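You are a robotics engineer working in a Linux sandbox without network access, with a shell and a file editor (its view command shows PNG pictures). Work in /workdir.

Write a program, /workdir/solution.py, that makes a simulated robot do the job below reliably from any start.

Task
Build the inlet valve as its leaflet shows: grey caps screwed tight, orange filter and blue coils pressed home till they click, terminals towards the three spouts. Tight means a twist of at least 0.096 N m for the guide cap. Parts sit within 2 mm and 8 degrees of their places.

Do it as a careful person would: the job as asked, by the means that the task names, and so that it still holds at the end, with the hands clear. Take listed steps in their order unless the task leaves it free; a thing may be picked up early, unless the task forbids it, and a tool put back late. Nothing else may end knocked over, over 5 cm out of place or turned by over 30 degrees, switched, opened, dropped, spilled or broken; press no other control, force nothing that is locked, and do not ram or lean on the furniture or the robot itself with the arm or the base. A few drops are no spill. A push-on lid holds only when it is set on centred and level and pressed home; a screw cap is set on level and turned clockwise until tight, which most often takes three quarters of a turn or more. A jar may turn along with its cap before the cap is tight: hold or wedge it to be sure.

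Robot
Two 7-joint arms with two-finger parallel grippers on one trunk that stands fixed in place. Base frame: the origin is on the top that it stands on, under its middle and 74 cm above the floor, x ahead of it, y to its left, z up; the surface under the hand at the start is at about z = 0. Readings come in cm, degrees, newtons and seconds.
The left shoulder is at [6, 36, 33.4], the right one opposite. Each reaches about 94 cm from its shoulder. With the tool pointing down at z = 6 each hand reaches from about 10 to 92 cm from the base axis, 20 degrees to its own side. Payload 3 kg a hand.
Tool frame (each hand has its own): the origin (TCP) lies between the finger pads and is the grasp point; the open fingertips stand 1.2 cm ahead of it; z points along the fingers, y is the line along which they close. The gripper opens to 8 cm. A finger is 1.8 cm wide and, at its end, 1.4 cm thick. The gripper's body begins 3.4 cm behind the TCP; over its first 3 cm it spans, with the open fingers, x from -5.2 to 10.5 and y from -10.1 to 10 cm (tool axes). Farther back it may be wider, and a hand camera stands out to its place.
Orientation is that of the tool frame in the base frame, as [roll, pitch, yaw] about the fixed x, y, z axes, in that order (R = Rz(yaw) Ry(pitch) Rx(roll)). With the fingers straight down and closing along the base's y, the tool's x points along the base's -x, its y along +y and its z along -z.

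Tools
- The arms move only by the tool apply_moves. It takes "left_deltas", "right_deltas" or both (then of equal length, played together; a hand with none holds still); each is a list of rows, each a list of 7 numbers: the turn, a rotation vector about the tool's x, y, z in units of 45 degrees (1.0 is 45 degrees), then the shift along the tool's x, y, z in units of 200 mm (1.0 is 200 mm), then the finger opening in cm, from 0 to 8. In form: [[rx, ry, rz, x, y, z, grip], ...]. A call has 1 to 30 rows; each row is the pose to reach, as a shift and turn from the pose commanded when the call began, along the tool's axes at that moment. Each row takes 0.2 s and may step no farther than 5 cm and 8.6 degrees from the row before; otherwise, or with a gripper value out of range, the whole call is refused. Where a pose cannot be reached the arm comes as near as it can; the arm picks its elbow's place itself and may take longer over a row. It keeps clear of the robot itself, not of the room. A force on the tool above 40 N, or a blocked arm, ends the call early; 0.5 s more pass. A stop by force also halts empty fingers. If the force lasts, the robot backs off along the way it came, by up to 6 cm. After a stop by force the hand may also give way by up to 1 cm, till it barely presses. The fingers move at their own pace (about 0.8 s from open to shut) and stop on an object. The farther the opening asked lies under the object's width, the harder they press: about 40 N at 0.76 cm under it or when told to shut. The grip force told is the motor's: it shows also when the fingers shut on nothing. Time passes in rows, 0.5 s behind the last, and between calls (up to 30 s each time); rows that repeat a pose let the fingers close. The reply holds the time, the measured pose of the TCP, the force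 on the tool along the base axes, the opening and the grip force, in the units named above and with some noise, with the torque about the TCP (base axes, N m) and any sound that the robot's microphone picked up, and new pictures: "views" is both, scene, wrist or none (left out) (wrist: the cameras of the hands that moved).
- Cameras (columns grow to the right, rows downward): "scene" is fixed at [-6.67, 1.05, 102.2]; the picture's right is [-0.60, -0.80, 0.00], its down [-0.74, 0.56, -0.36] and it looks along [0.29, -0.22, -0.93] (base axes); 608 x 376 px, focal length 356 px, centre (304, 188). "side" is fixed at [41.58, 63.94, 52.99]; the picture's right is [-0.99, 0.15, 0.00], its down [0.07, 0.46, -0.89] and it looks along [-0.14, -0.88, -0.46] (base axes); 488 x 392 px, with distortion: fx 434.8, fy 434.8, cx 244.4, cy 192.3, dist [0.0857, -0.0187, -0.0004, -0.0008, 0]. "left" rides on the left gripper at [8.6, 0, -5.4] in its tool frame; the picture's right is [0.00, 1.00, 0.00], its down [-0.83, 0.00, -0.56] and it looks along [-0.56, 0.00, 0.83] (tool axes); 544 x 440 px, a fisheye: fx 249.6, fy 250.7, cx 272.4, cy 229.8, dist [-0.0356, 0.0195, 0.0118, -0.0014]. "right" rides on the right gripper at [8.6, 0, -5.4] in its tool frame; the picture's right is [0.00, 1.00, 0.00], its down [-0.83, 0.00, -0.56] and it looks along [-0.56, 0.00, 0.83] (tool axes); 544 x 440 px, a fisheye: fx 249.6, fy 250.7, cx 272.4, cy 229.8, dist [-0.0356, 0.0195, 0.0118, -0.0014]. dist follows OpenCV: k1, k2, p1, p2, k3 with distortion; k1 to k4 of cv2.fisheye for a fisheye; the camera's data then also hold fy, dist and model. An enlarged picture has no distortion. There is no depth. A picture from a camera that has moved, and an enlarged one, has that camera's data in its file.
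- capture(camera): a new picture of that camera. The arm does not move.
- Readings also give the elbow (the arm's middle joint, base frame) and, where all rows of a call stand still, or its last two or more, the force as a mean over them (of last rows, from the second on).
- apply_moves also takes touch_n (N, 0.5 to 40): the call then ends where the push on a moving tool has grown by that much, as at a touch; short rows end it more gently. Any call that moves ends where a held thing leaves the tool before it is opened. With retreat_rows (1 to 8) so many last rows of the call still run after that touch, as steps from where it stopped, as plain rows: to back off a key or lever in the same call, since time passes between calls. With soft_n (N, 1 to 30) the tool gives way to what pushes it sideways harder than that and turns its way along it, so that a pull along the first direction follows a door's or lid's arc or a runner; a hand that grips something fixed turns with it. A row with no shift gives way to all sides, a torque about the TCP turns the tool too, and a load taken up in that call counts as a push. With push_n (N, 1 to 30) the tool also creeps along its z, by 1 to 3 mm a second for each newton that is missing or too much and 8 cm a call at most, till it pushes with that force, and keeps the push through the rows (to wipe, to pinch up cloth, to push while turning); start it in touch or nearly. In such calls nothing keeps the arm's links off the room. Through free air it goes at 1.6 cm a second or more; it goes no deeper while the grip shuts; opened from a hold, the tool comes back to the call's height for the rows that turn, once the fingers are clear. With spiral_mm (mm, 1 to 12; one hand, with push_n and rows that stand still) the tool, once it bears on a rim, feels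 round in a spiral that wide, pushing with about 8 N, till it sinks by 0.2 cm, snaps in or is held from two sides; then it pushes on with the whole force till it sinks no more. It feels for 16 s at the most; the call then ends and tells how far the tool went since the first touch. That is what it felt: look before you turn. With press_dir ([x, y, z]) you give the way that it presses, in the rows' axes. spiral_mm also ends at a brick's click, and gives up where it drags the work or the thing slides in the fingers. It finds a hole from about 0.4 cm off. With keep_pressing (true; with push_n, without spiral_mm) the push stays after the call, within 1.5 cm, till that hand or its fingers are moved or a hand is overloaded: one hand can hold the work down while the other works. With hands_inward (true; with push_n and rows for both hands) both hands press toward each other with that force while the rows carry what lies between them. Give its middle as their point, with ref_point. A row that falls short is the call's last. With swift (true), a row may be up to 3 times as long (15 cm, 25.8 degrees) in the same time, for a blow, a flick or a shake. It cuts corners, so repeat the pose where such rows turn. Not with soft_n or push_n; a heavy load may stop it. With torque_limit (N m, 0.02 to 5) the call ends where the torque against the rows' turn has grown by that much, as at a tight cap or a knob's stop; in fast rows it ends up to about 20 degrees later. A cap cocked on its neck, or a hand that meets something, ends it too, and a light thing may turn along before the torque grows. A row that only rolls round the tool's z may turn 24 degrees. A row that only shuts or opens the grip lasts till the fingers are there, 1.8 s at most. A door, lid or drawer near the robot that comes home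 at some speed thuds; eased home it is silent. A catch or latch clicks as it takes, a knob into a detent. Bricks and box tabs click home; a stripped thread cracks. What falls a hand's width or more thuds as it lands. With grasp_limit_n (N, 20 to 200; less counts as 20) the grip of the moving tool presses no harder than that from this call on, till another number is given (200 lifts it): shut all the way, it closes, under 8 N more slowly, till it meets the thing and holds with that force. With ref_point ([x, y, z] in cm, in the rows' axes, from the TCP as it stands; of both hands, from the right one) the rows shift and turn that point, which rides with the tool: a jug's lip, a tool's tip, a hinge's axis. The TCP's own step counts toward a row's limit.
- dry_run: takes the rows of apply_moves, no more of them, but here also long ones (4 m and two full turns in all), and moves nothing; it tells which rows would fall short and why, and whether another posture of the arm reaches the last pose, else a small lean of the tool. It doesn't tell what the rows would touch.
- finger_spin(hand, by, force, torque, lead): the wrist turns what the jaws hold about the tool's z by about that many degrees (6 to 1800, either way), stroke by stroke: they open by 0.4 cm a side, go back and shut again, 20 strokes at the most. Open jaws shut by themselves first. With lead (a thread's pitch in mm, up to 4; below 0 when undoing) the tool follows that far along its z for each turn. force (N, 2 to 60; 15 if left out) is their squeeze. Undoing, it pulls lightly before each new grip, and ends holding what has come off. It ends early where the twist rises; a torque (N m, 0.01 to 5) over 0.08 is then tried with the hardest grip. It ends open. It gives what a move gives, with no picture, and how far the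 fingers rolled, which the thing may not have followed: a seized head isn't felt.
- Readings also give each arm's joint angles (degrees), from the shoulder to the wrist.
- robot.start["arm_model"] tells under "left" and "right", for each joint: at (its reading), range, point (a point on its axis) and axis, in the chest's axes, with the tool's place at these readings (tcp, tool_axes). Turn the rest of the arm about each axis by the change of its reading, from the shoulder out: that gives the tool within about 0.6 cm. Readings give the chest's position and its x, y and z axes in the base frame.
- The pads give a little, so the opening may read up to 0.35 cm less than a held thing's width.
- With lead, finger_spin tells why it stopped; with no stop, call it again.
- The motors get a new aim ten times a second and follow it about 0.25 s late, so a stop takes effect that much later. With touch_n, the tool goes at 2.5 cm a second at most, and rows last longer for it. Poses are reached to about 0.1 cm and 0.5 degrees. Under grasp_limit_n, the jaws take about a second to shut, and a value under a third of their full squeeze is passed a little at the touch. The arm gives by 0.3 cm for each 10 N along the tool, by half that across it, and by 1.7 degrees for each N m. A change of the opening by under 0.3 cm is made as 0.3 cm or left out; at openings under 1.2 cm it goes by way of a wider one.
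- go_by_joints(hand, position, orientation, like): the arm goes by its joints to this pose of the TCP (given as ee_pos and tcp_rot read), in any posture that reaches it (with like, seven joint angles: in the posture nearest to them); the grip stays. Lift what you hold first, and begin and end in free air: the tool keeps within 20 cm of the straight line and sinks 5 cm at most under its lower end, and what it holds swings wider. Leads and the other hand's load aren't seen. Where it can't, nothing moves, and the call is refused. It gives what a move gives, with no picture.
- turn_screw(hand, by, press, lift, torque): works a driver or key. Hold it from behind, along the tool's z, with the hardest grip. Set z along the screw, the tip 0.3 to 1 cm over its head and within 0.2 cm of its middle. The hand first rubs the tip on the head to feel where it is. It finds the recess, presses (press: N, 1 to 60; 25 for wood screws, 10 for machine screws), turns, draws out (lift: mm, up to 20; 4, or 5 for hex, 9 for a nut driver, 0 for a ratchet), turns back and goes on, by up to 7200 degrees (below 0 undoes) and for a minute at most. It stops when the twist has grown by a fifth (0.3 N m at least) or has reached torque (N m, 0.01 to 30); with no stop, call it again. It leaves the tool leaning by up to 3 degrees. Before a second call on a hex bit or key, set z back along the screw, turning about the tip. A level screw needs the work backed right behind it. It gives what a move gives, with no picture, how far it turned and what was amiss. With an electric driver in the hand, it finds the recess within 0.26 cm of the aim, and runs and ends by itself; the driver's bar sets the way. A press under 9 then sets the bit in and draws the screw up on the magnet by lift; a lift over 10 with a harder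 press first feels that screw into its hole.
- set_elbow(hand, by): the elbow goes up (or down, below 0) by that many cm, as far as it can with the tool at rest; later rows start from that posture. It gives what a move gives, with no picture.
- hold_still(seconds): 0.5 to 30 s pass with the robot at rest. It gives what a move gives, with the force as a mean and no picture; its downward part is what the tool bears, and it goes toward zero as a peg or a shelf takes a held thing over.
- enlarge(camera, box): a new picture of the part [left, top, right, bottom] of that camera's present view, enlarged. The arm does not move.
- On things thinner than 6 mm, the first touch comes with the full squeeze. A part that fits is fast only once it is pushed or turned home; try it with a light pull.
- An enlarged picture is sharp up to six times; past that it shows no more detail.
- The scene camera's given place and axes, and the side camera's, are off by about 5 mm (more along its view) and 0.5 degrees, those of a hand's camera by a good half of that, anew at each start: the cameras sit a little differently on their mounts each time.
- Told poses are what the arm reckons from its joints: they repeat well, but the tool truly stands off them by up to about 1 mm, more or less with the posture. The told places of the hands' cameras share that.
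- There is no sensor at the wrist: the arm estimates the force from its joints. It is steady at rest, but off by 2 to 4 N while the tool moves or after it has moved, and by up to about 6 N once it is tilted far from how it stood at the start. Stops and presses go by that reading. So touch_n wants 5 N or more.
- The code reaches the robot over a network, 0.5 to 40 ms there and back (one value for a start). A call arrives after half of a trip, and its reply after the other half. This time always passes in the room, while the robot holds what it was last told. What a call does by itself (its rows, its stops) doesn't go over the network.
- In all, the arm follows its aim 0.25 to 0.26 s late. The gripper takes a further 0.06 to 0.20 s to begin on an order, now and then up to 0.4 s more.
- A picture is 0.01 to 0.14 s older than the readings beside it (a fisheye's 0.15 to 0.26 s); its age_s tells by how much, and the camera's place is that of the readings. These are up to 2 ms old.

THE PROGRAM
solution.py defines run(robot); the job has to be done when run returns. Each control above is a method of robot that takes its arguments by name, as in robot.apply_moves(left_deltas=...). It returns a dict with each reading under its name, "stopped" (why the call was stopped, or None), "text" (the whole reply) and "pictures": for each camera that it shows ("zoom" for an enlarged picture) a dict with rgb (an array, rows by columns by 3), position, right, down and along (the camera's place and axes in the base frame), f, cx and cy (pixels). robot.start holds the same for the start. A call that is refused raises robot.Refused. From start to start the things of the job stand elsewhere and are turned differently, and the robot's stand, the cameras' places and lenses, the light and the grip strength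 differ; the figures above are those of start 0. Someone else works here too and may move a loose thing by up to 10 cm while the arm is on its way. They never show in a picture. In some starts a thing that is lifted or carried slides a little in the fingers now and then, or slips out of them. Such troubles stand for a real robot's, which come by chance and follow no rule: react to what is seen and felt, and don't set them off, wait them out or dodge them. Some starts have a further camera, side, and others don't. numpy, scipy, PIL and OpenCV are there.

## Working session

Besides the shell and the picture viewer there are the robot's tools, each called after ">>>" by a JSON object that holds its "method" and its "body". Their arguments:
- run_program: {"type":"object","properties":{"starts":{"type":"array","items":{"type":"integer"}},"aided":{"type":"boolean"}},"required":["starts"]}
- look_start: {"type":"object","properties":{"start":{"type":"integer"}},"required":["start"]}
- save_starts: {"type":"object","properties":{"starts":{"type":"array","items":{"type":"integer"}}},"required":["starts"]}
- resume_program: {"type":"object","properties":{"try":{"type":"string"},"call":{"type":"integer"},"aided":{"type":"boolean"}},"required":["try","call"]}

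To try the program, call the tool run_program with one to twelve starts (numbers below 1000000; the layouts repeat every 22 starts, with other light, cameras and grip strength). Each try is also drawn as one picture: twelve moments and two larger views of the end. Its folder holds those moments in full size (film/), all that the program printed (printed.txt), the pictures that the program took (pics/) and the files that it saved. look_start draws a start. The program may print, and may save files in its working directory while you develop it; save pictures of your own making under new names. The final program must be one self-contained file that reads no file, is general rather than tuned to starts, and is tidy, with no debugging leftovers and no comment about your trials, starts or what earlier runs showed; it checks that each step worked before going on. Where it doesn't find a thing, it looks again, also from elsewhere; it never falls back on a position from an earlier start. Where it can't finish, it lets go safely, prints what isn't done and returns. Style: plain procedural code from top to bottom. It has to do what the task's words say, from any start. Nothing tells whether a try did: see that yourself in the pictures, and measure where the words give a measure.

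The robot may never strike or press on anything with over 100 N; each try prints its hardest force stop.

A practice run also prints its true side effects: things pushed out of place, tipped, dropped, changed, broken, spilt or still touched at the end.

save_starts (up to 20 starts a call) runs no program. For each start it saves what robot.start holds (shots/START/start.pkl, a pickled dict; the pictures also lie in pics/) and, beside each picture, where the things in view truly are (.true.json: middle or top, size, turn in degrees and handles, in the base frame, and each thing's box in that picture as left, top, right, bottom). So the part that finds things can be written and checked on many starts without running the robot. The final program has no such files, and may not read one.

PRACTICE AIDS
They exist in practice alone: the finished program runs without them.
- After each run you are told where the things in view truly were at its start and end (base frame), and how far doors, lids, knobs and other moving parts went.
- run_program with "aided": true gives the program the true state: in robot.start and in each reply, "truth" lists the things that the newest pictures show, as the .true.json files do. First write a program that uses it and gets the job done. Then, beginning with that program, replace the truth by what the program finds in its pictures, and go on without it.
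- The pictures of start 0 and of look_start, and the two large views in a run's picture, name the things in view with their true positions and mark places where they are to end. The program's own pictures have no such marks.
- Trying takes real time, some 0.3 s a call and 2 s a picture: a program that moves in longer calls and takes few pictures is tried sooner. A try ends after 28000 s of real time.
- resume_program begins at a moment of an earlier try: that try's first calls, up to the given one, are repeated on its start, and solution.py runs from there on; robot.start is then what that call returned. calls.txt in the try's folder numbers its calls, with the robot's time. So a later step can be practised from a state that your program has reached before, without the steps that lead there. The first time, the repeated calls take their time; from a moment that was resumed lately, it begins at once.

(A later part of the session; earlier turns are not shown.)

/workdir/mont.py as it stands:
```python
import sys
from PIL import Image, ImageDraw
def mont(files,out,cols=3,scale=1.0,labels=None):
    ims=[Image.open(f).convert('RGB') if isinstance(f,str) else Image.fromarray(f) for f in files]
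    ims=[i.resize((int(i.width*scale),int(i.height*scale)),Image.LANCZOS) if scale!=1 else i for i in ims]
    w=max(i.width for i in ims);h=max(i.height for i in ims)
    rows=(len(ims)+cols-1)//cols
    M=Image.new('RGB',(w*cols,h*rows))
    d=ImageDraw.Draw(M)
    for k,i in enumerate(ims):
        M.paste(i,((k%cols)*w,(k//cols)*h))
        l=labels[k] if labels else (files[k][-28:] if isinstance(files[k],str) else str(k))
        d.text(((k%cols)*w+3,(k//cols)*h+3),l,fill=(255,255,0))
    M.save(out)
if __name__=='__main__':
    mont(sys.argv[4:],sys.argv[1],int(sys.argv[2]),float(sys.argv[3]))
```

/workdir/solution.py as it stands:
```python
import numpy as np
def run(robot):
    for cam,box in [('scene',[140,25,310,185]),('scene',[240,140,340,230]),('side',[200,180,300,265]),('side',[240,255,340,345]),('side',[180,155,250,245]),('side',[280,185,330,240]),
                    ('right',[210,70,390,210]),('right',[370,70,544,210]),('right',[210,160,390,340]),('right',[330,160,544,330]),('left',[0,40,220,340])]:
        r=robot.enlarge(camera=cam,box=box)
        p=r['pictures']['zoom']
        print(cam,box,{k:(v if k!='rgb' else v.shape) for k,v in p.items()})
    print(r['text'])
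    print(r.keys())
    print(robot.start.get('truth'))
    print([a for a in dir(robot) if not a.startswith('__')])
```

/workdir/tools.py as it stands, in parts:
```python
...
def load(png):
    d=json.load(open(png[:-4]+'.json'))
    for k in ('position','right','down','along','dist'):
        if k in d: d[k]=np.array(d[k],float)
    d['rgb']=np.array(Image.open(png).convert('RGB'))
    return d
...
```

View /workdir/v/a.png

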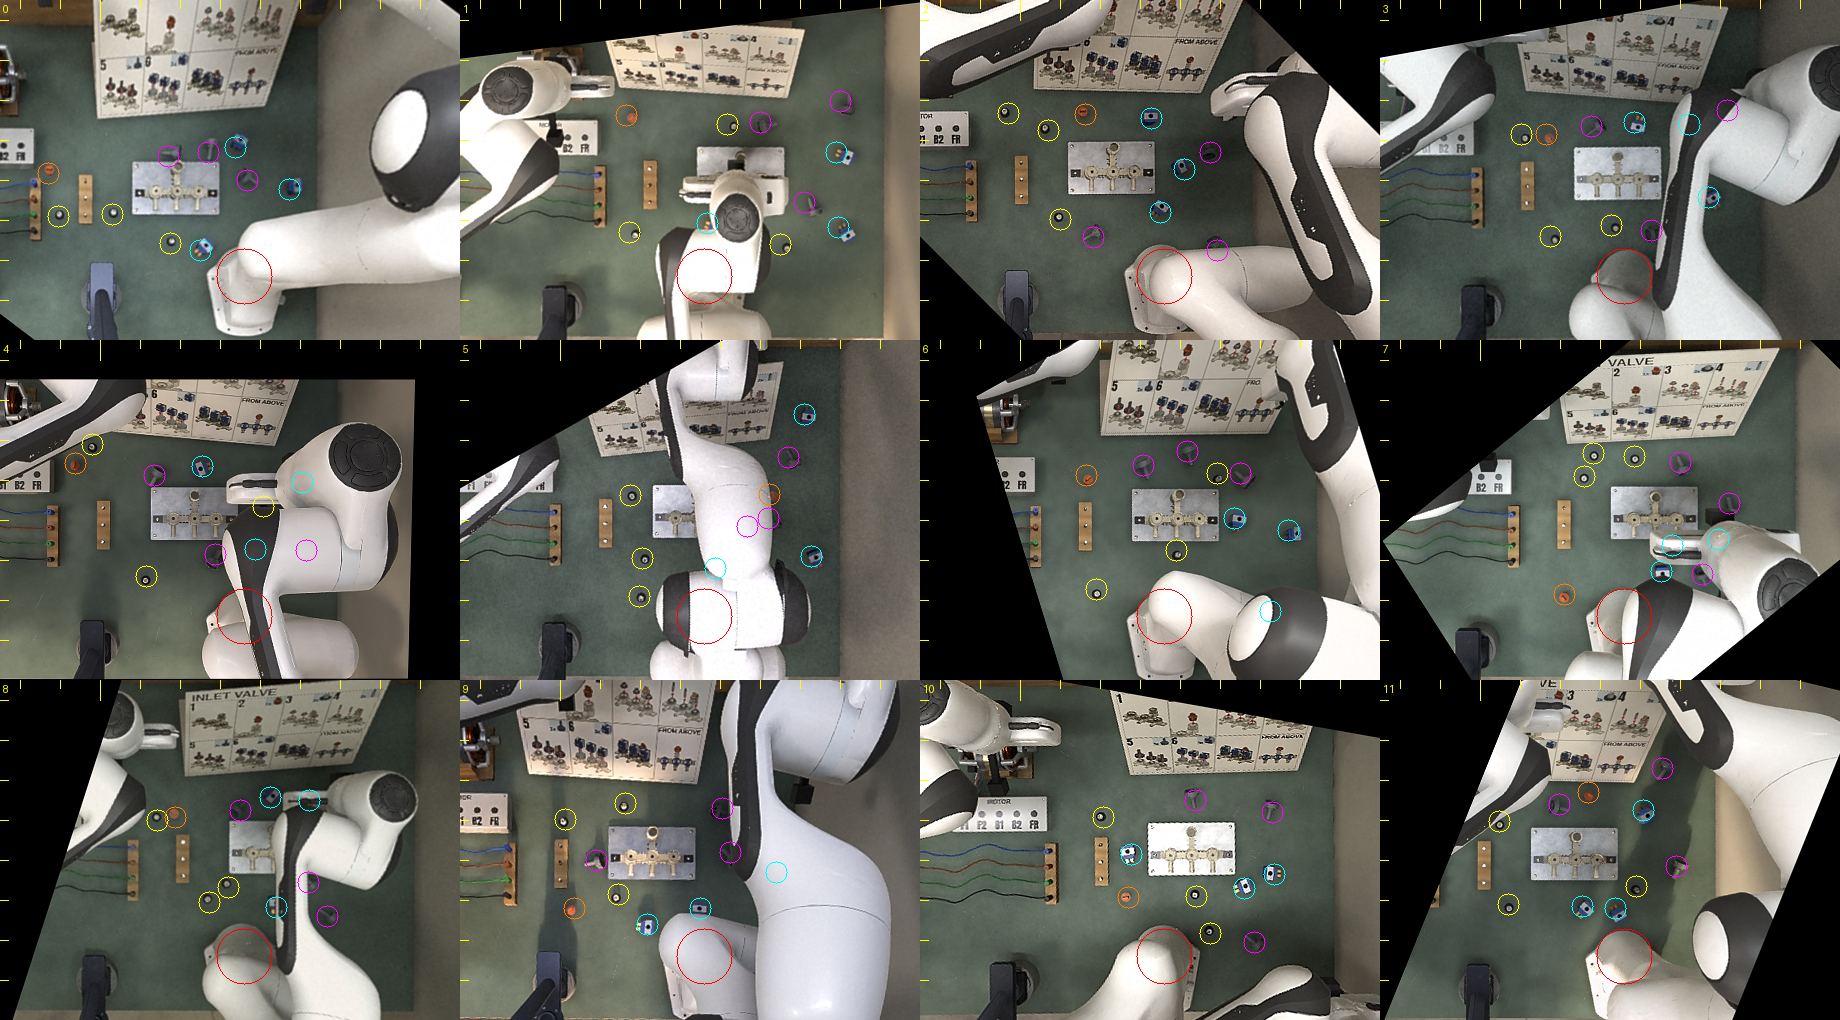

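View /workdir/v/b.png

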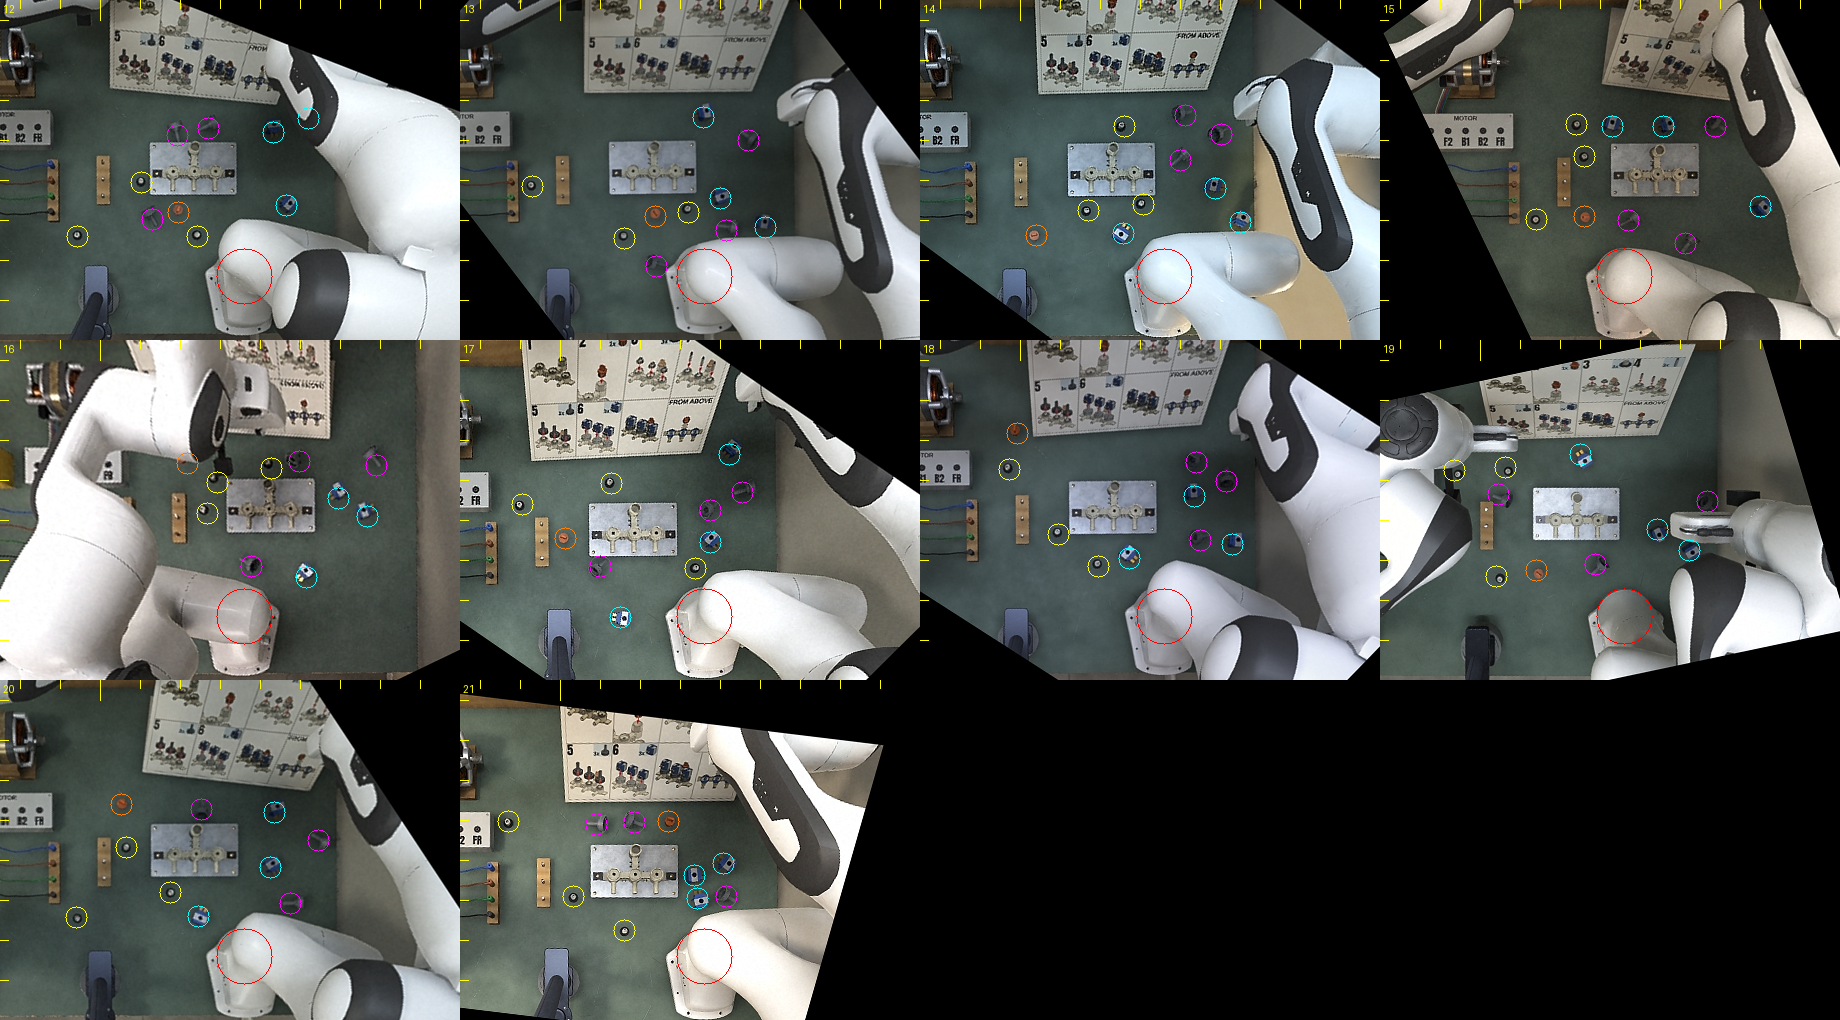

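```bash
cd /workdir; cat > kin.py <<'E'
import numpy as np
from scipy.spatial.transform import Rotation as Rot
UP = np.array([0.0, 0.0, 1.0])
SHOULDER = {"left": np.array([6.0, 36.0, 33.4]), "right": np.array([6.0, -36.0, 33.4])}
MIRROR = {"left": -1.0, "right": 1.0}
LIMITS = np.array([[-164, 164], [-99, 99], [-164, 164], [6, 174], [-164, 164], [-33, 179], [-209, 119]], float)
DH_A = [0, 0, 0, 8.25, -8.25, 0, 8.8]
DH_D = [0, 0, 31.6, 0, 38.4, 0, 0]
DH_T = [0, -1, 1, 1, -1, 1, 1]
TOOL = 20.7

def frames(hand, q):
    q = np.atleast_2d(q); m = MIRROR[hand]
    th = np.radians(q * [m, 1, m, -1, m, -1, m] + [0, 0, 0, 0, 0, 180, 180])
    n = len(q)
    R = np.tile(np.eye(3), (n, 1, 1)); p = np.tile(SHOULDER[hand], (n, 1))
    Rs, ps = [], []
    for j in range(7):
        x, y, z = R[..., 0], R[..., 1], R[..., 2]
        if DH_T[j]:
            y, z = DH_T[j] * z, -DH_T[j] * y
        p = p + DH_A[j] * x + DH_D[j] * z
        c, s = np.cos(th[:, j:j + 1]), np.sin(th[:, j:j + 1])
        R = np.stack([c * x + s * y, c * y - s * x, z], -1)
        Rs.append(R); ps.append(p)
    ps[6] = p + TOOL * R[..., 2]
    return np.stack(Rs, 1), np.stack(ps, 1)
E
python3 - <<'E'
import pickle
from kin import *
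np.set_printoptions(precision=2,suppress=True)
for s in range(22):
    d=pickle.load(open(f'shots/{s}/start.pkl','rb'))
    for h in ('left','right'):
        q=np.array(d['arm_model'][h]['at'])
        R,p=frames(h,q)
        Rt=Rot.from_euler('xyz',d[h+'_tcp_rot'],degrees=True).as_matrix()
        if h=='right' or s<2: print(s,h,q,p[0,6]-d[h+'_ee_pos'],Rot.from_matrix(Rt.T@R[0,6]).as_rotvec(degrees=True),d[h+'_elbow'],d[h+'_tcp_rot'])
E
```

```text
0 left [ 21.86  10.74   4.39 115.93  -0.98  53.26  26.71] [-0.   -0.02  0.01] [-0.03  0.02  0.05] [18.7, 30.2, 62.9] [-179.9, 0.1, 180.0]
0 right [  0.82  -6.25   0.4  132.78   0.05  53.43   1.2 ] [ 0.01 -0.01 -0.  ] [ 0.   -0.04  0.01] [10.8, -35.9, 65.7] [-180.0, 0.0, 180.0]
1 left [37.93 21.72  6.16 86.73 -2.39 71.67 44.44] [ 0.   -0.02 -0.  ] [ 0.01 -0.    0.07] [20.71, 23.4, 59.7] [-180.0, 0.0, -179.9]
1 right [  4.04 -44.51 -15.95 164.23 -12.89  59.74  -0.96] [-0.02 -0.   -0.  ] [0.01 0.05 0.05] [-10.3, -39.41, 61.52] [180.0, 0.1, -179.9]
2 right [  3.64 -53.14 -12.32 160.64 -10.26  72.08  -0.56] [-0.02 -0.   -0.  ] [ 0.03  0.05 -0.02] [-14.3, -39.09, 58.79] [179.9, 0.1, 179.9]
3 right [-24.44 -23.41  -0.33 137.71  -0.1   65.72 -24.69] [-0.01 -0.01  0.01] [-0.04  0.    0.01] [1.4, -34.0, 65.7] [180.0, 0.0, -180.0]
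4 right [  3.63 -56.64  -3.48 160.62  -2.99  75.99   2.43] [-0.01 -0.03 -0.01] [-0.01  0.   -0.01] [-15.81, -37.91, 57.69] [180.0, 0.0, 180.0]
5 right [  0.53  19.97  -0.56 105.42   0.24  54.65  -0.15] [ 0.01  0.01 -0.01] [-0.    0.04 -0.01] [24.49, -35.9, 60.28] [-180.0, 0.0, 180.0]
6 right [-21.47 -24.25   0.   144.47  -0.01  59.76 -21.48] [-0.02 -0.   -0.03] [ 0.02 -0.02 -0.02] [0.9, -34.0, 65.61] [180.0, 0.0, 180.0]
7 right [-17.22 -48.01  -3.77 157.14  -2.97  70.85 -18.83] [-0.01 -0.01  0.  ] [-0.    0.02  0.04] [-11.29, -31.22, 60.7] [-180.0, 0.0, -179.9]
8 right [-17.45 -29.29   0.01 146.67  -0.03  62.67 -17.48] [-0.03 -0.02  0.  ] [ 0.01 -0.04  0.05] [-1.9, -33.49, 65.01] [-180.0, -0.1, -179.9]
9 right [-13.6  -40.19   0.61 150.3    0.39  69.93 -13.38] [-0.01 -0.01  0.  ] [ 0.02  0.05 -0.01] [-7.7, -32.61, 62.9] [-180.0, 0.0, -179.9]
10 right [-85.15 -41.7   -3.77 164.05  -3.01  57.53 -86.34] [-0.02  0.   -0.  ] [-0.    0.03  0.01] [4.18, -21.2, 62.49] [-179.9, 0.0, 180.0]
11 right [  1.    18.16  -1.11 103.82   0.35  58.    -0.25] [-0.01 -0.   -0.01] [-0.05 -0.02 -0.01] [23.71, -35.78, 60.9] [-179.9, 0.0, -180.0]
12 right [-13.98 -30.21   4.16 159.55   2.67  50.65 -12.1 ] [-0.01 -0.03 -0.01] [ 0.02  0.03 -0.02] [-2.41, -33.32, 64.91] [-180.0, 0.0, -180.0]
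13 right [  0.58 -56.87 -19.51 160.4  -16.85  75.49  -6.07] [-0.01 -0.01  0.02] [-0.04 -0.02 -0.02] [-16.18, -39.01, 57.19] [-179.9, 0.0, 180.0]
14 right [  1.11 -54.91 -24.85 163.26 -21.5   70.33  -6.18] [-0.02 -0.01 -0.  ] [-0.02  0.01 -0.03] [-15.49, -39.89, 57.71] [-179.9, 0.0, 179.9]
15 right [-17.71 -20.58   0.48 142.41   0.24  58.16 -17.35] [ 0.   -0.02  0.01] [-0.03 -0.02  0.04] [2.79, -34.9, 65.91] [-180.0, 0.0, -180.0]
16 right [-11.75 -39.44   1.13 160.42   0.86  59.03 -11.26] [-0.01 -0.02 -0.  ] [-0.02  0.01  0.06] [-7.38, -33.09, 63.01] [-180.0, 0.0, 180.0]
17 right [ -5.21 -34.84   1.28 155.09   0.85  59.67  -4.55] [-0.   -0.02 -0.  ] [0.   0.02 0.04] [-5.2, -34.8, 64.1] [180.0, 0.1, 180.0]
18 right [-25.44 -30.65   4.55 158.64   2.94  51.97 -23.37] [-0.03 -0.01 -0.01] [0.   0.   0.07] [-1.89, -31.49, 64.79] [-180.0, 0.0, -179.9]
19 right [-13.99 -46.23  -1.74 153.9   -1.29  72.29 -14.84] [-0.01 -0.01  0.03] [-0.02 -0.04  0.06] [-10.69, -32.11, 61.19] [180.0, 0.0, -179.9]
20 right [-17.21 -27.88   1.23 152.39   0.69  55.52 -16.45] [-0.01 -0.   -0.01] [-0.    0.03  0.06] [-1.1, -33.61, 65.21] [180.0, 0.0, 180.0]
21 right [  2.15 -45.66   4.69 158.44   3.63  67.21   4.01] [-0.01  0.    0.02] [ 0.01  0.04 -0.01] [-10.9, -36.01, 61.4] [-180.0, 0.0, 180.0]
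```

```bash
cd /workdir; cat >> kin.py <<'E'

def dot(a, b):
    return (a * b).sum(-1)

def unit(v):
    v = np.asarray(v, float)
    return v / (np.linalg.norm(v, axis=-1, keepdims=True) + 1e-12)

def wrap(a):
    return (a + 180.0) % 360.0 - 180.0

def postures(hand, p, R, step=4.0):
    m = MIRROR[hand]
    r7 = np.tile(np.arange(-207.0, 118.0, step), 4)
    n = len(r7) // 4
    wrist_side, shoulder_side = np.repeat([1, 1, -1, -1], n), np.repeat([1, -1, 1, -1], n)
    t7 = np.radians(m * r7 + 180)[:, None]
    x6 = np.cos(t7) * R[:, 0] - np.sin(t7) * R[:, 1]
    y6 = -R[:, 2]
    D = p - TOOL * R[:, 2] - DH_A[6] * x6 - SHOULDER[hand]
    L = np.linalg.norm(D, axis=1)
    a, b = np.hypot(DH_D[2], DH_A[3]), np.hypot(DH_D[4], DH_A[3])
    bend_a, bend_b = np.arctan2(DH_A[3], DH_D[2]), np.arctan2(DH_A[3], DH_D[4])
    with np.errstate(invalid="ignore"):
        t4 = np.arccos((a * a + b * b - L * L) / (2 * a * b)) - np.pi - bend_a - bend_b
        beta = np.arccos((b * b + L * L - a * a) / (2 * b * L)) + bend_b
        dx, dy = dot(D, x6), dot(D, y6)
        t6 = np.pi / 2 - np.arctan2(dy, dx) - wrist_side * np.arccos(L * np.cos(beta) / np.hypot(dx, dy))
    s6, c6, s4, c4 = (f(t)[:, None] for t in (t6, t4) for f in (np.sin, np.cos))
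    z5, x5 = s6 * x6 + c6 * y6, c6 * x6 - s6 * y6
    x4 = -unit(D - dot(D, z5)[:, None] * z5)
    z4 = np.cross(x4, z5)
    t5 = np.arctan2(-dot(x5, z4), dot(x5, x4))
    z3, x3 = s4 * x4 + c4 * z5, c4 * x4 - s4 * z5
    t2 = shoulder_side * np.arccos(np.clip(z3[:, 2], -1, 1))
    t1 = np.arctan2(shoulder_side * z3[:, 1], shoulder_side * z3[:, 0])
    t3 = np.arctan2(-shoulder_side * z4[:, 2], -shoulder_side * x3[:, 2])
    q = np.degrees(np.stack([m * t1, t2, m * t3, -t4, m * t5, np.pi - t6, t1], 1))
    q[:, 5], q[:, 6] = wrap(q[:, 5]), r7
    return q[np.all((q >= LIMITS[:, 0]) & (q <= LIMITS[:, 1]), 1)]

def down(yaw):
    c, s = np.cos(np.radians(yaw)), np.sin(np.radians(yaw))
    return np.array([[c, s, 0], [s, -c, 0], [0, 0, -1.0]])
E
python3 - <<'E'
from kin import *
import time
np.set_printoptions(precision=1,suppress=True,linewidth=150)
for h,p in (('right',[31,-36,6]),('left',[31,-24,6])):
    R=down(180)
    t=time.time();q=postures(h,np.array(p,float),R,10);print(time.time()-t)
    Rs,ps=frames(h,q)
    print(np.abs(ps[:,6]-p).max(),np.abs(Rs[:,6]-R).max())
    print(np.c_[q,ps[:,3]])
E
```

```text
0.001903533935546875
1.6342482922482304e-12 6.232758045525032e-14
[[  14.7   15.4  -21.2  151.7 -158.1  -14.9 -207.    22.   -34.9   61.8]
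 [ -12.5   15.3   18.1  151.4  161.4  -14.8 -157.    22.1  -36.9   61.8]
 [ -18.1   15.6   26.   152.3  153.2  -15.1 -147.    22.   -37.4   61.8]
 [ -23.9   16.1   33.9  153.7  144.9  -15.6 -137.    21.9  -38.    61.9]
 [ -30.1   16.9   42.   155.3  136.4  -16.4 -127.    21.8  -38.8   61.9]
 [ -36.8   18.2   50.2  157.1  127.6  -17.6 -117.    21.7  -39.8   61.8]
 [ -44.1   20.5   58.6  159.3  118.3  -19.8 -107.    21.7  -41.4   61.5]
 [ -52.6   25.5   67.3  161.6  107.8  -24.6  -97.    22.   -44.5   60.6]
 [-119.6   72.6   75.5  172.8 -102.1   70.9   53.    -2.2  -66.7   40.9]
 [  56.8   29.7  -70.9  162.5 -102.8  -28.7   93.    22.4  -25.2   59.5]
 [  47.3   22.   -62.   160.2 -114.3  -21.3  103.    21.8  -29.6   61.3]
 [  39.6   18.9  -53.5  158.  -124.   -18.3  113.    21.7  -31.6   61.7]
 [ 161.9  -15.6 -154.   152.3  153.2  -15.1 -147.    22.   -37.4   61.8]
 [ 156.1  -16.1 -146.1  153.7  144.9  -15.6 -137.    21.9  -38.    61.9]
 [ 149.9  -16.9 -138.   155.3  136.4  -16.4 -127.    21.8  -38.8   61.9]
 [ 143.2  -18.2 -129.8  157.1  127.6  -17.6 -117.    21.7  -39.8   61.8]
 [ 135.9  -20.5 -121.4  159.3  118.3  -19.8 -107.    21.7  -41.4   61.5]
 [ 127.4  -25.5 -112.7  161.6  107.8  -24.6  -97.    22.   -44.5   60.6]
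 [  60.4  -72.6 -104.5  172.8 -102.1   70.9   53.    -2.2  -66.7   40.9]
 [-123.2  -29.7  109.1  162.5 -102.8  -28.7   93.    22.4  -25.2   59.5]
 [-132.7  -22.   118.   160.2 -114.3  -21.3  103.    21.8  -29.6   61.3]
 [-140.4  -18.9  126.5  158.  -124.   -18.3  113.    21.7  -31.6   61.7]
 [ -99.    15.3   75.1  172.8  -77.9   15.1   53.    12.2  -47.5   63.3]
 [  81.   -15.3 -104.9  172.8  -77.9   15.1   53.    12.2  -47.5   63.3]]
0.0012006759643554688
1.5027978861326119e-12 2.1223984717348088e-14
[[ 117.    63.6  -59.1   98.7   64.3   58.6   33.    -1.4    5.9   43.7]
 [ 102.1   48.7  -38.3  101.    41.1   45.2   43.     5.1    7.5   49.4]
 [  87.8   42.5  -21.8  102.5   23.3   39.5   53.    10.1    9.1   51.5]
 [  73.6   39.9   -6.6  103.3    7.    37.1   63.    14.4   10.8   52.4]
 [  59.4   40.1    8.4  103.2   -9.    37.3   73.    18.5   12.5   52.3]
 [  45.2   43.    23.8  102.4  -25.3   39.9   83.    22.7   14.4   51.4]
 [  30.9   49.9   40.5  100.8  -43.5   46.2   93.    27.5   16.9   48.9]
 [  15.8   67.1   62.7   98.4  -68.4   61.7  103.    33.4   20.6   42.2]
 [ -63.   -63.6  120.9   98.7   64.3   58.6   33.    -1.4    5.9   43.7]
 [ -77.9  -48.7  141.7  101.    41.1   45.2   43.     5.1    7.5   49.4]
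 [ -92.2  -42.5  158.2  102.5   23.3   39.5   53.    10.1    9.1   51.5]
 [-134.8  -43.  -156.2  102.4  -25.3   39.9   83.    22.7   14.4   51.4]
 [-149.1  -49.9 -139.5  100.8  -43.5   46.2   93.    27.5   16.9   48.9]]
```

```bash
cd /workdir; cat > xlib.py <<'E'

import time
np.set_printoptions(precision=2,suppress=True,linewidth=170)
ST={}
def note(r):
    for k,v in r.items():
        if k not in('pictures','text'): ST[k]=v
    return r
def pose(hand):
    return np.array(ST[hand+'_ee_pos'],float), Rot.from_euler('xyz',ST[hand+'_tcp_rot'],degrees=True).as_matrix()
def joints(hand): return np.array(ST[hand+'_joint angles'],float)
GRIP={'left':8.0,'right':8.0}
def rows_to(hand,p,R,grip,step=4.0,turn=8.0,hold=0):
    p0,R0=pose(hand)
    d=R0.T@(np.asarray(p,float)-p0); w=Rot.from_matrix(R0.T@R).as_rotvec(degrees=True)
    n=int(max(1,np.ceil(np.linalg.norm(d)/step),np.ceil(np.linalg.norm(w)/turn)))
    return [[*map(float,w*min(k,n)/n/45),*map(float,d*min(k,n)/n/20),float(grip)] for k in range(1,n+1+hold)]
def move(hand,p=None,R=None,grip=None,step=4.0,hold=0,show=True,**kw):
    p0,R0=pose(hand)
    p=p0 if p is None else np.array(p,float); R=R0 if R is None else R
    if grip is not None: GRIP[hand]=grip
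    rows=rows_to(hand,p,R,GRIP[hand],step,hold=hold)
    r=note(RB.apply_moves(**{hand+'_deltas':rows[:30]},**kw))
    p1,R1=pose(hand)
    if show: print('move',hand,p,'err',p1-p,Rot.from_matrix(R.T@R1).as_rotvec(degrees=True),'q',joints(hand),'F',ST[hand+'_force'],'T',ST[hand+'_wrist_torque'],'op',ST[hand+'_opening'],ST[hand+'_gripper_force'],'t',ST['time_s'],r['stopped'],extra(r))
    return r
def extra(r):
    return [l for l in r['text'].split('\n') if not l.startswith(('left_','right_','chest','time_s'))]
def goq(hand,q):
    Rs,ps=frames(hand,np.array(q,float))
    r=note(RB.go_by_joints(hand=hand,position=[float(v) for v in ps[0,6]],orientation=[float(v) for v in Rot.from_matrix(Rs[0,6]).as_euler('xyz',degrees=True)],like=[float(v) for v in q]))
    print('goq',hand,q,'dq',joints(hand)-q,'err',pose(hand)[0]-ps[0,6],'t',ST['time_s'],r['stopped'],extra(r))
    return r
def near(hand,p,R,q0=None):
    q=postures(hand,np.array(p,float),R,2.0); q0=joints(hand) if q0 is None else q0
    marg=np.minimum(q-LIMITS[:,0],LIMITS[:,1]-q)
    c=np.linalg.norm(q-q0,axis=1)+10*np.maximum(0,15-marg).sum(1)
    return q[np.argmin(c)]
def project(c,P):
    P=np.asarray(P,float)-c['position']
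    x,y,z=P@c['right'],P@c['down'],P@c['along']
    m=c.get('model')
    if m=='fisheye':
        r=np.hypot(x,y)+1e-12; t=np.arctan2(r,z); k=c['dist']
        td=t*(1+k[0]*t**2+k[1]*t**4+k[2]*t**6+k[3]*t**8)
        u,v=x/r*td,y/r*td
    else:
        u,v=x/z,y/z
        if m=='radial':
            k=c['dist'];r2=u*u+v*v;g=1+k[0]*r2+k[1]*r2**2+k[4]*r2**3
            u,v=u*g+2*k[2]*u*v+k[3]*(r2+2*u*u),v*g+k[2]*(r2+2*v*v)+2*k[3]*u*v
    return np.stack([c['cx']+c['f']*u,c['cy']+c.get('fy',c['f'])*v],-1)
def camera(name):
    c=dict(RB.start['pictures'][name]) if name in RB.start['pictures'] else dict(CAM0[name])
    if name in SHOULDER:
        p,R=pose(name)
        c['position']=p+R@[8.6,0,-5.4]; c['right']=R[:,1]; c['down']=R@unit([-.8263,0,-.5632]); c['along']=R@unit([-.5632,0,.8263])
    return c
CAM0={n:dict(f=249.6,fy=250.7,cx=272.4,cy=229.8,dist=[-0.0356, 0.0195, 0.0118, -0.0014],model='fisheye') for n in SHOULDER}
def zoom(name,P,rad):
    c=camera(name); P=np.array(P,float)
    uv=project(c,P); h=c['f']*rad/np.linalg.norm(P-c['position'])
    r=RB.enlarge(camera=name,box=[float(uv[0]-h),float(uv[1]-h),float(uv[0]+h),float(uv[1]+h)])
    z=r['pictures']['zoom']
    print('zoom',name,P,uv,round(h,1),z['f'],z['cx'],z['cy'],z['rgb'].shape,z['along'])
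    return z
def run(robot):
    global RB
    RB=robot; note(robot.start)
    for h in GRIP: GRIP[h]=8.0 if ST[h+'_opening']>7.9 else (ST[h+'_opening'] if ST[h+'_gripper_force']<5 else 0)
    main(robot)
E
cat > e.py <<'E'
def main(robot):
    h='left'
    goq(h,near(h,[32,10,25],down(180)))
    p,R=pose(h)
    zoom('side',p+[0,0,6],13)
    move(h,R=down(90),grip=2)
    zoom('side',p+[0,0,6],13)
    zoom('side',p+[0,0,0],5)
    zoom(h,pose(h)[0],3)
    move(h,R=down(180),grip=0,hold=4)
    zoom('side',p+[0,0,0],5)
    zoom(h,pose(h)[0],3)
    move(h,grip=8,hold=4)
    move(h,[33,-19,20])
    robot.capture(camera=h)
    zoom(h,[28,-19,3],12)
    zoom(h,[26,-19,3],4)
    for k in range(3): move(h)
    move(h,[30,-19,10])
    robot.capture(camera=h)
    zoom(h,[26,-19,3],3)
    zoom(h,[32,-19,4],3)
    move(h,[20,-19,10])
    zoom(h,[26,-19,3],3)
    zoom(h,[32,-19,4],3)
    zoom(h,[28,-19,3],10)
    robot.capture(camera=h)
    r=robot.dry_run(right_deltas=rows_to('right',[18,-35,2],down(180),8,step=10))
    print(r['text'])
E
cat kin.py xlib.py e.py > solution.py
```

```text
(no output)
```

>>> {"method": "run_program", "body": {"starts": [0]}}

```text
start 0: the program crashed; ended at 13 s after 13 calls; force stops 0; side effects: none; picture: runs/004_start0/film.png
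truly, at the start (base frame, cm): valve diaphragm middle [20.8, 10.5, 0.7], turned 129.0 degrees; valve plunger middle [20.3, 4.0, 1.9], turned 90.0 degrees; valve diaphragm middle [14.2, -17.5, 0.7], turned -150.0 degrees; valve plunger middle [24.5, 4.0, 1.9], turned 90.0 degrees; valve diaphragm middle [21.3, -3.0, 0.7], turned -49.0 degrees; valve plunger middle [28.7, 4.0, 1.9], turned 90.0 degrees; guide cap middle [36.0, -17.1, 1.3], turned 77.0 degrees; valve coil middle [38.2, -33.8, 1.4], turned -114.0 degrees; guide cap middle [29.8, -36.8, 1.3], turned -108.0 degrees; valve coil middle [12.3, -25.2, 1.4], turned -136.0 degrees; guide cap middle [36.9, -27.1, 1.3], turned 175.0 degrees; valve coil middle [27.6, -47.3, 1.4], turned -175.0 degrees; inlet filter middle [31.6, 13.0, 1.4], turned -97.0 degrees; valve leaflet middle [56.2, -19.1, 13.3], turned -85.0 degrees; blue plug middle [27.4, 16.8, 3.1], turned 90.0 degrees; brown plug middle [23.6, 16.8, 3.1], turned 90.0 degrees
truly, at the end (base frame, cm): valve diaphragm middle [20.8, 10.5, 0.7], turned 129.0 degrees; valve plunger middle [20.3, 4.0, 1.9], turned 90.0 degrees; valve diaphragm middle [14.2, -17.5, 0.7], turned -150.0 degrees; valve plunger middle [24.5, 4.0, 1.9], turned 90.0 degrees; valve diaphragm middle [21.3, -3.0, 0.7], turned -49.0 degrees; valve plunger middle [28.7, 4.0, 1.9], turned 90.0 degrees; guide cap middle [36.0, -17.1, 1.3], turned 77.0 degrees; valve coil middle [38.2, -33.8, 1.4], turned -114.0 degrees; guide cap middle [29.8, -36.8, 1.3], turned -108.0 degrees; valve coil middle [12.3, -25.2, 1.4], turned -136.0 degrees; guide cap middle [36.9, -27.1, 1.3], turned 175.0 degrees; valve coil middle [27.6, -47.3, 1.4], turned -175.0 degrees; inlet filter middle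 [31.6, 13.0, 1.4], turned -97.0 degrees; valve leaflet middle [56.2, -19.1, 13.3], turned -85.0 degrees; blue plug middle [27.4, 16.8, 3.1], turned 90.0 degrees; brown plug middle [23.6, 16.8, 3.1], turned 90.0 degrees
47.96  39.  ] dq [-0.73 -0.15  0.73  0.07  0.61  0.04 -0.5 ] err [-0.01  0.    0.02] t 2.0 None []
zoom side [31.99 10.   31.02] [253.01 149.26] 95.8 895.2 226.2 283.2 (392, 488, 3) [-0.14 -0.88 -0.46]
move left [31.99 10.   25.02] err [ 0.01  0.05 -0.06] [0.  0.2 0. ] q [ 47.4 -25.1  -2.6 157.6  -1.7  47.7 -43.7] F [0.6, 0.2, -0.4] T [-0.08, 0.03, 0.2] op 1.99 0.1 t 4.9 None ["left joints allow a turn about the tool's z of: [210.0, -210.0]"]
zoom side [31.99 10.   31.02] [253.01 149.26] 95.8 895.2 226.2 283.2 (392, 488, 3) [-0.14 -0.88 -0.46]
zoom side [31.99 10.   25.02] [252.62 188.86] 35.3 2410.8 198.2 214.7 (392, 488, 3) [-0.14 -0.88 -0.46]
zoom left [32.   10.05 24.96] [272.4  332.49] 73.7 695.4 271.8 -80.9 (544, 544, 3) [ 0.   -0.56 -0.83]
move left [32.   10.05 24.96] err [ 0.01 -0.1   0.03] [ 0.1  0.2 -0.1] q [ 31.4 -25.7  14.2 157.3   8.5  48.1  38.6] F [0.7, 1.0, 0.7] T [-0.1, 0.11, 0.29] op 0.0 31.3 t 8.7 None ["left joints allow a turn about the tool's z of: [300.0, -120.0]"]
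zoom side [31.99 10.   25.02] [252.62 188.86] 35.3 2410.8 198.2 214.7 (392, 488, 3) [-0.14 -0.88 -0.46]
zoom left [32.01  9.95 24.99] [272.4  332.49] 73.7 695.4 271.8 -80.9 (544, 544, 3) [ 0.56  0.   -0.83]
move left [32.01  9.95 24.99] err [ 0.    0.   -0.01] [0. 0. 0.] q [ 31.4 -25.7  14.2 157.3   8.5  48.   38.6] F [0.7, 1.0, 0.7] T [-0.1, 0.12, 0.3] op 7.99 0.2 t 11.1 None ["left joints allow a turn about the tool's z of: [300.0, -120.0]"]
move left [ 33. -19.  20.] err [-0.02  0.04 -0.06] [-0.1  0.1 -0. ] q [ 40.2  21.7  25.2 112.2 -11.8  48.7  71.7] F [1.1, 0.1, -0.6] T [0.01, 0.05, 0.05] op 7.99 0.1 t 13.3 None ["left joints allow a turn about the tool's z of: [310.0, -50.0]"]
Traceback (most recent call last):
  File "solution.py", line 142, in run
    main(robot)
    ~~~~^^^^^^^
  File "solution.py", line 158, in main
    zoom(h,[28,-19,3],12)
    ~~~~^^^^^^^^^^^^^^^^^
  File "solution.py", line 134, in zoom
    r=RB.enlarge(camera=name,box=[float(uv[0]-h),float(uv[1]-h),float(uv[0]+h),float(uv[1]+h)])
Refused: -10.457401798120173 is not a number from 0 to 440
```

```bash
cd /workdir; R=$(ls -d runs/* | tail -1); cat $R/printed.txt; ls $R/pics/*.png
```

```text
goq left [ 32.03 -25.75  13.57 157.43   7.89  47.96  39.  ] dq [-0.73 -0.15  0.73  0.07  0.61  0.04 -0.5 ] err [-0.01  0.    0.02] t 2.0 None []
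zoom side [31.99 10.   31.02] [253.01 149.26] 95.8 895.2 226.2 283.2 (392, 488, 3) [-0.14 -0.88 -0.46]
move left [31.99 10.   25.02] err [ 0.01  0.05 -0.06] [0.  0.2 0. ] q [ 47.4 -25.1  -2.6 157.6  -1.7  47.7 -43.7] F [0.6, 0.2, -0.4] T [-0.08, 0.03, 0.2] op 1.99 0.1 t 4.9 None ["left joints allow a turn about the tool's z of: [210.0, -210.0]"]
zoom side [31.99 10.   31.02] [253.01 149.26] 95.8 895.2 226.2 283.2 (392, 488, 3) [-0.14 -0.88 -0.46]
zoom side [31.99 10.   25.02] [252.62 188.86] 35.3 2410.8 198.2 214.7 (392, 488, 3) [-0.14 -0.88 -0.46]
zoom left [32.   10.05 24.96] [272.4  332.49] 73.7 695.4 271.8 -80.9 (544, 544, 3) [ 0.   -0.56 -0.83]
move left [32.   10.05 24.96] err [ 0.01 -0.1   0.03] [ 0.1  0.2 -0.1] q [ 31.4 -25.7  14.2 157.3   8.5  48.1  38.6] F [0.7, 1.0, 0.7] T [-0.1, 0.11, 0.29] op 0.0 31.3 t 8.7 None ["left joints allow a turn about the tool's z of: [300.0, -120.0]"]
zoom side [31.99 10.   25.02] [252.62 188.86] 35.3 2410.8 198.2 214.7 (392, 488, 3) [-0.14 -0.88 -0.46]
zoom left [32.01  9.95 24.99] [272.4  332.49] 73.7 695.4 271.8 -80.9 (544, 544, 3) [ 0.56  0.   -0.83]
move left [32.01  9.95 24.99] err [ 0.    0.   -0.01] [0. 0. 0.] q [ 31.4 -25.7  14.2 157.3   8.5  48.   38.6] F [0.7, 1.0, 0.7] T [-0.1, 0.12, 0.3] op 7.99 0.2 t 11.1 None ["left joints allow a turn about the tool's z of: [300.0, -120.0]"]
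move left [ 33. -19.  20.] err [-0.02  0.04 -0.06] [-0.1  0.1 -0. ] q [ 40.2  21.7  25.2 112.2 -11.8  48.7  71.7] F [1.1, 0.1, -0.6] T [0.01, 0.05, 0.05] op 7.99 0.1 t 13.3 None ["left joints allow a turn about the tool's z of: [310.0, -50.0]"]
Traceback (most recent call last):
  File "solution.py", line 142, in run
    main(robot)
    ~~~~^^^^^^^
  File "solution.py", line 158, in main
    zoom(h,[28,-19,3],12)
    ~~~~^^^^^^^^^^^^^^^^^
  File "solution.py", line 134, in zoom
    r=RB.enlarge(camera=name,box=[float(uv[0]-h),float(uv[1]-h),float(uv[0]+h),float(uv[1]+h)])
Refused: -10.457401798120173 is not a number from 0 to 440
runs/004_start0/pics/000_left.png
runs/004_start0/pics/000_right.png
runs/004_start0/pics/000_scene.png
runs/004_start0/pics/000_side.png
runs/004_start0/pics/002_zoom.png
runs/004_start0/pics/004_zoom.png
runs/004_start0/pics/005_zoom.png
runs/004_start0/pics/006_zoom.png
runs/004_start0/pics/009_zoom.png
runs/004_start0/pics/010_zoom.png
runs/004_start0/pics/013_left.png
```

```bash
cd /workdir; python3 - <<'E'
s=open('xlib.py').read()
s=s.replace("""    r=RB.enlarge(camera=name,box=[float(uv[0]-h),float(uv[1]-h),float(uv[0]+h),float(uv[1]+h)])""","""    H,W=c['rgb'].shape[:2] if 'rgb' in c else (440,544)
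    r=RB.enlarge(camera=name,box=[float(v) for v in np.clip([uv[0]-h,uv[1]-h,uv[0]+h,uv[1]+h],0,[W,H,W,H])])""")
open('xlib.py','w').write(s)
E
cat kin.py xlib.py e.py > solution.py; python3 mont.py v/a.png 3 1 runs/004_start0/pics/*zoom.png
```

```text
(no output)
```

>>> {"method": "run_program", "body": {"starts": [0], "aided": true}}

```text
start 0: the program ran to its end; ended at 18 s after 27 calls; force stops 0; side effects: none; picture: runs/005_start0/film.png
truly, at the start (base frame, cm): valve diaphragm middle [20.8, 10.5, 0.7], turned 129.0 degrees; valve plunger middle [20.3, 4.0, 1.9], turned 90.0 degrees; valve diaphragm middle [14.2, -17.5, 0.7], turned -150.0 degrees; valve plunger middle [24.5, 4.0, 1.9], turned 90.0 degrees; valve diaphragm middle [21.3, -3.0, 0.7], turned -49.0 degrees; valve plunger middle [28.7, 4.0, 1.9], turned 90.0 degrees; guide cap middle [36.0, -17.1, 1.3], turned 77.0 degrees; valve coil middle [38.2, -33.8, 1.4], turned -114.0 degrees; guide cap middle [29.8, -36.8, 1.3], turned -108.0 degrees; valve coil middle [12.3, -25.2, 1.4], turned -136.0 degrees; guide cap middle [36.9, -27.1, 1.3], turned 175.0 degrees; valve coil middle [27.6, -47.3, 1.4], turned -175.0 degrees; inlet filter middle [31.6, 13.0, 1.4], turned -97.0 degrees; valve leaflet middle [56.2, -19.1, 13.3], turned -85.0 degrees; blue plug middle [27.4, 16.8, 3.1], turned 90.0 degrees; brown plug middle [23.6, 16.8, 3.1], turned 90.0 degrees
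truly, at the end (base frame, cm): valve diaphragm middle [20.8, 10.5, 0.7], turned 129.0 degrees; valve plunger middle [20.3, 4.0, 1.9], turned 90.0 degrees; valve diaphragm middle [14.2, -17.5, 0.7], turned -150.0 degrees; valve plunger middle [24.5, 4.0, 1.9], turned 90.0 degrees; valve diaphragm middle [21.3, -3.0, 0.7], turned -49.0 degrees; valve plunger middle [28.7, 4.0, 1.9], turned 90.0 degrees; guide cap middle [36.0, -17.1, 1.3], turned 77.0 degrees; valve coil middle [38.2, -33.8, 1.4], turned -114.0 degrees; guide cap middle [29.8, -36.8, 1.3], turned -108.0 degrees; valve coil middle [12.3, -25.2, 1.4], turned -136.0 degrees; guide cap middle [36.9, -27.1, 1.3], turned 175.0 degrees; valve coil middle [27.6, -47.3, 1.4], turned -175.0 degrees; inlet filter middle [31.6, 13.0, 1.4], turned -97.0 degrees; valve leaflet middle [56.2, -19.1, 13.3], turned -85.0 degrees; green plug middle [19.8, 16.8, 3.1], turned 90.0 degrees; brown plug middle [23.6, 16.8, 3.1], turned 90.0 degrees
157.3   8.5  48.   38.7] F [-0.6, 0.2, 1.4] T [-0.06, -0.02, 0.29] op 7.99 0.2 t 11.1 None ["left joints allow a turn about the tool's z of: [300.0, -120.0]"]
move left [ 33. -19.  20.] err [-0.06  0.01 -0.02] [-0.1  0.1 -0. ] q [ 40.1  21.7  25.2 112.1 -11.8  48.8  71.9] F [1.0, 0.1, -1.0] T [0.01, 0.04, 0.05] op 7.99 0.1 t 13.3 None ["left joints allow a turn about the tool's z of: [310.0, -50.0]"]
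zoom left [ 28. -19.   3.] [272.48 122.02] 131.8 306.1 271.8 491.3 (544, 544, 3) [ 0.56  0.   -0.83]
zoom left [ 26. -19.   3.] [272.56 100.38] 44.4 1081.9 270.7 926.7 (544, 544, 3) [ 0.56  0.   -0.83]
move left [ 32.94 -18.99  19.98] err [0.01 0.04 0.01] [ 0.1 -0.3  0. ] q [ 40.2  21.6  25.2 112.4 -12.   48.5  72.1] F [1.2, 1.4, 0.2] T [-0.14, 0.0, 0.07] op 7.99 0.0 t 14.2 None ["left joints allow a turn about the tool's z of: [310.0, -50.0]"]
move left [ 32.95 -18.95  19.99] err [0.   0.   0.01] [0. 0. 0.] q [ 40.2  21.6  25.2 112.4 -12.   48.5  72.1] F [1.2, 1.4, 0.2] T [-0.14, 0.01, 0.07] op 7.99 0.0 t 14.9 None ["left joints allow a turn about the tool's z of: [310.0, -50.0]"]
move left [ 32.95 -18.95  20.  ] err [ 0.    0.   -0.01] [0. 0. 0.] q [ 40.2  21.6  25.2 112.4 -12.   48.5  72.1] F [1.2, 1.4, 0.2] T [-0.14, 0.01, 0.07] op 7.99 0.0 t 15.6 None ["left joints allow a turn about the tool's z of: [310.0, -50.0]"]
move left [ 30. -19.  10.] err [-0.03  0.04  0.02] [-0.1  0.   0. ] q [ 45.   30.4  21.5 115.9 -18.1  36.7  78.7] F [1.2, 2.4, 0.9] T [-0.23, -0.06, 0.11] op 7.99 0.0 t 16.7 None ["left joints allow a turn about the tool's z of: [310.0, -80.0]"]
zoom left [ 26. -19.   3.] [271.9  169.39] 56.5 1080.8 274.3 560.4 (544, 544, 3) [ 0.56  0.   -0.83]
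zoom left [ 32. -19.   4.] [271.64 267.7 ] 48.0 1333.1 276.7 56.7 (544, 544, 3) [ 0.56  0.   -0.83]
move left [ 20. -19.  10.] err [ 0.05 -0.01  0.04] [ 0.1 -0.2 -0.1] q [ 52.   26.4  23.  123.  -18.6  33.6  88.8] F [1.6, 0.2, 0.6] T [0.09, 0.07, 0.2] op 7.99 0.1 t 18.0 None ["left joints allow a turn about the tool's z of: [320.0, -60.0]"]
zoom left [ 26. -19.   3.] [272.28 295.7 ] 39.1 1576.3 272.6 -169.2 (544, 544, 3) [ 0.56  0.   -0.83]
zoom left [ 32. -19.   4.] [271.94 345.  ] 31.8 1645.9 275.3 -570.7 (544, 544, 3) [ 0.56  0.   -0.83]
zoom left [ 28. -19.   3.] [272.16 311.28] 120.6 380.2 272.5 77.6 (544, 544, 3) [ 0.56  0.   -0.83]
right hand would fall short: row 4, 5 (row 4: the arm would meet the robot's body; short by 9.0 cm and 0.0 degrees; no clear posture reaches the last pose from here)
```

```bash
cd /workdir; R=$(ls -d runs/* | tail -1); tail -n +12 $R/printed.txt; python3 mont.py v/b.png 4 0.9 $(ls $R/pics/*.png | tail -10)
```

```text
zoom left [ 28. -19.   3.] [272.48 122.02] 131.8 306.1 271.8 491.3 (544, 544, 3) [ 0.56  0.   -0.83]
zoom left [ 26. -19.   3.] [272.56 100.38] 44.4 1081.9 270.7 926.7 (544, 544, 3) [ 0.56  0.   -0.83]
move left [ 32.94 -18.99  19.98] err [0.01 0.04 0.01] [ 0.1 -0.3  0. ] q [ 40.2  21.6  25.2 112.4 -12.   48.5  72.1] F [1.2, 1.4, 0.2] T [-0.14, 0.0, 0.07] op 7.99 0.0 t 14.2 None ["left joints allow a turn about the tool's z of: [310.0, -50.0]"]
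move left [ 32.95 -18.95  19.99] err [0.   0.   0.01] [0. 0. 0.] q [ 40.2  21.6  25.2 112.4 -12.   48.5  72.1] F [1.2, 1.4, 0.2] T [-0.14, 0.01, 0.07] op 7.99 0.0 t 14.9 None ["left joints allow a turn about the tool's z of: [310.0, -50.0]"]
move left [ 32.95 -18.95  20.  ] err [ 0.    0.   -0.01] [0. 0. 0.] q [ 40.2  21.6  25.2 112.4 -12.   48.5  72.1] F [1.2, 1.4, 0.2] T [-0.14, 0.01, 0.07] op 7.99 0.0 t 15.6 None ["left joints allow a turn about the tool's z of: [310.0, -50.0]"]
move left [ 30. -19.  10.] err [-0.03  0.04  0.02] [-0.1  0.   0. ] q [ 45.   30.4  21.5 115.9 -18.1  36.7  78.7] F [1.2, 2.4, 0.9] T [-0.23, -0.06, 0.11] op 7.99 0.0 t 16.7 None ["left joints allow a turn about the tool's z of: [310.0, -80.0]"]
zoom left [ 26. -19.   3.] [271.9  169.39] 56.5 1080.8 274.3 560.4 (544, 544, 3) [ 0.56  0.   -0.83]
zoom left [ 32. -19.   4.] [271.64 267.7 ] 48.0 1333.1 276.7 56.7 (544, 544, 3) [ 0.56  0.   -0.83]
move left [ 20. -19.  10.] err [ 0.05 -0.01  0.04] [ 0.1 -0.2 -0.1] q [ 52.   26.4  23.  123.  -18.6  33.6  88.8] F [1.6, 0.2, 0.6] T [0.09, 0.07, 0.2] op 7.99 0.1 t 18.0 None ["left joints allow a turn about the tool's z of: [320.0, -60.0]"]
zoom left [ 26. -19.   3.] [272.28 295.7 ] 39.1 1576.3 272.6 -169.2 (544, 544, 3) [ 0.56  0.   -0.83]
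zoom left [ 32. -19.   4.] [271.94 345.  ] 31.8 1645.9 275.3 -570.7 (544, 544, 3) [ 0.56  0.   -0.83]
zoom left [ 28. -19.   3.] [272.16 311.28] 120.6 380.2 272.5 77.6 (544, 544, 3) [ 0.56  0.   -0.83]
right hand would fall short: row 4, 5 (row 4: the arm would meet the robot's body; short by 9.0 cm and 0.0 degrees; no clear posture reaches the last pose from here)
```

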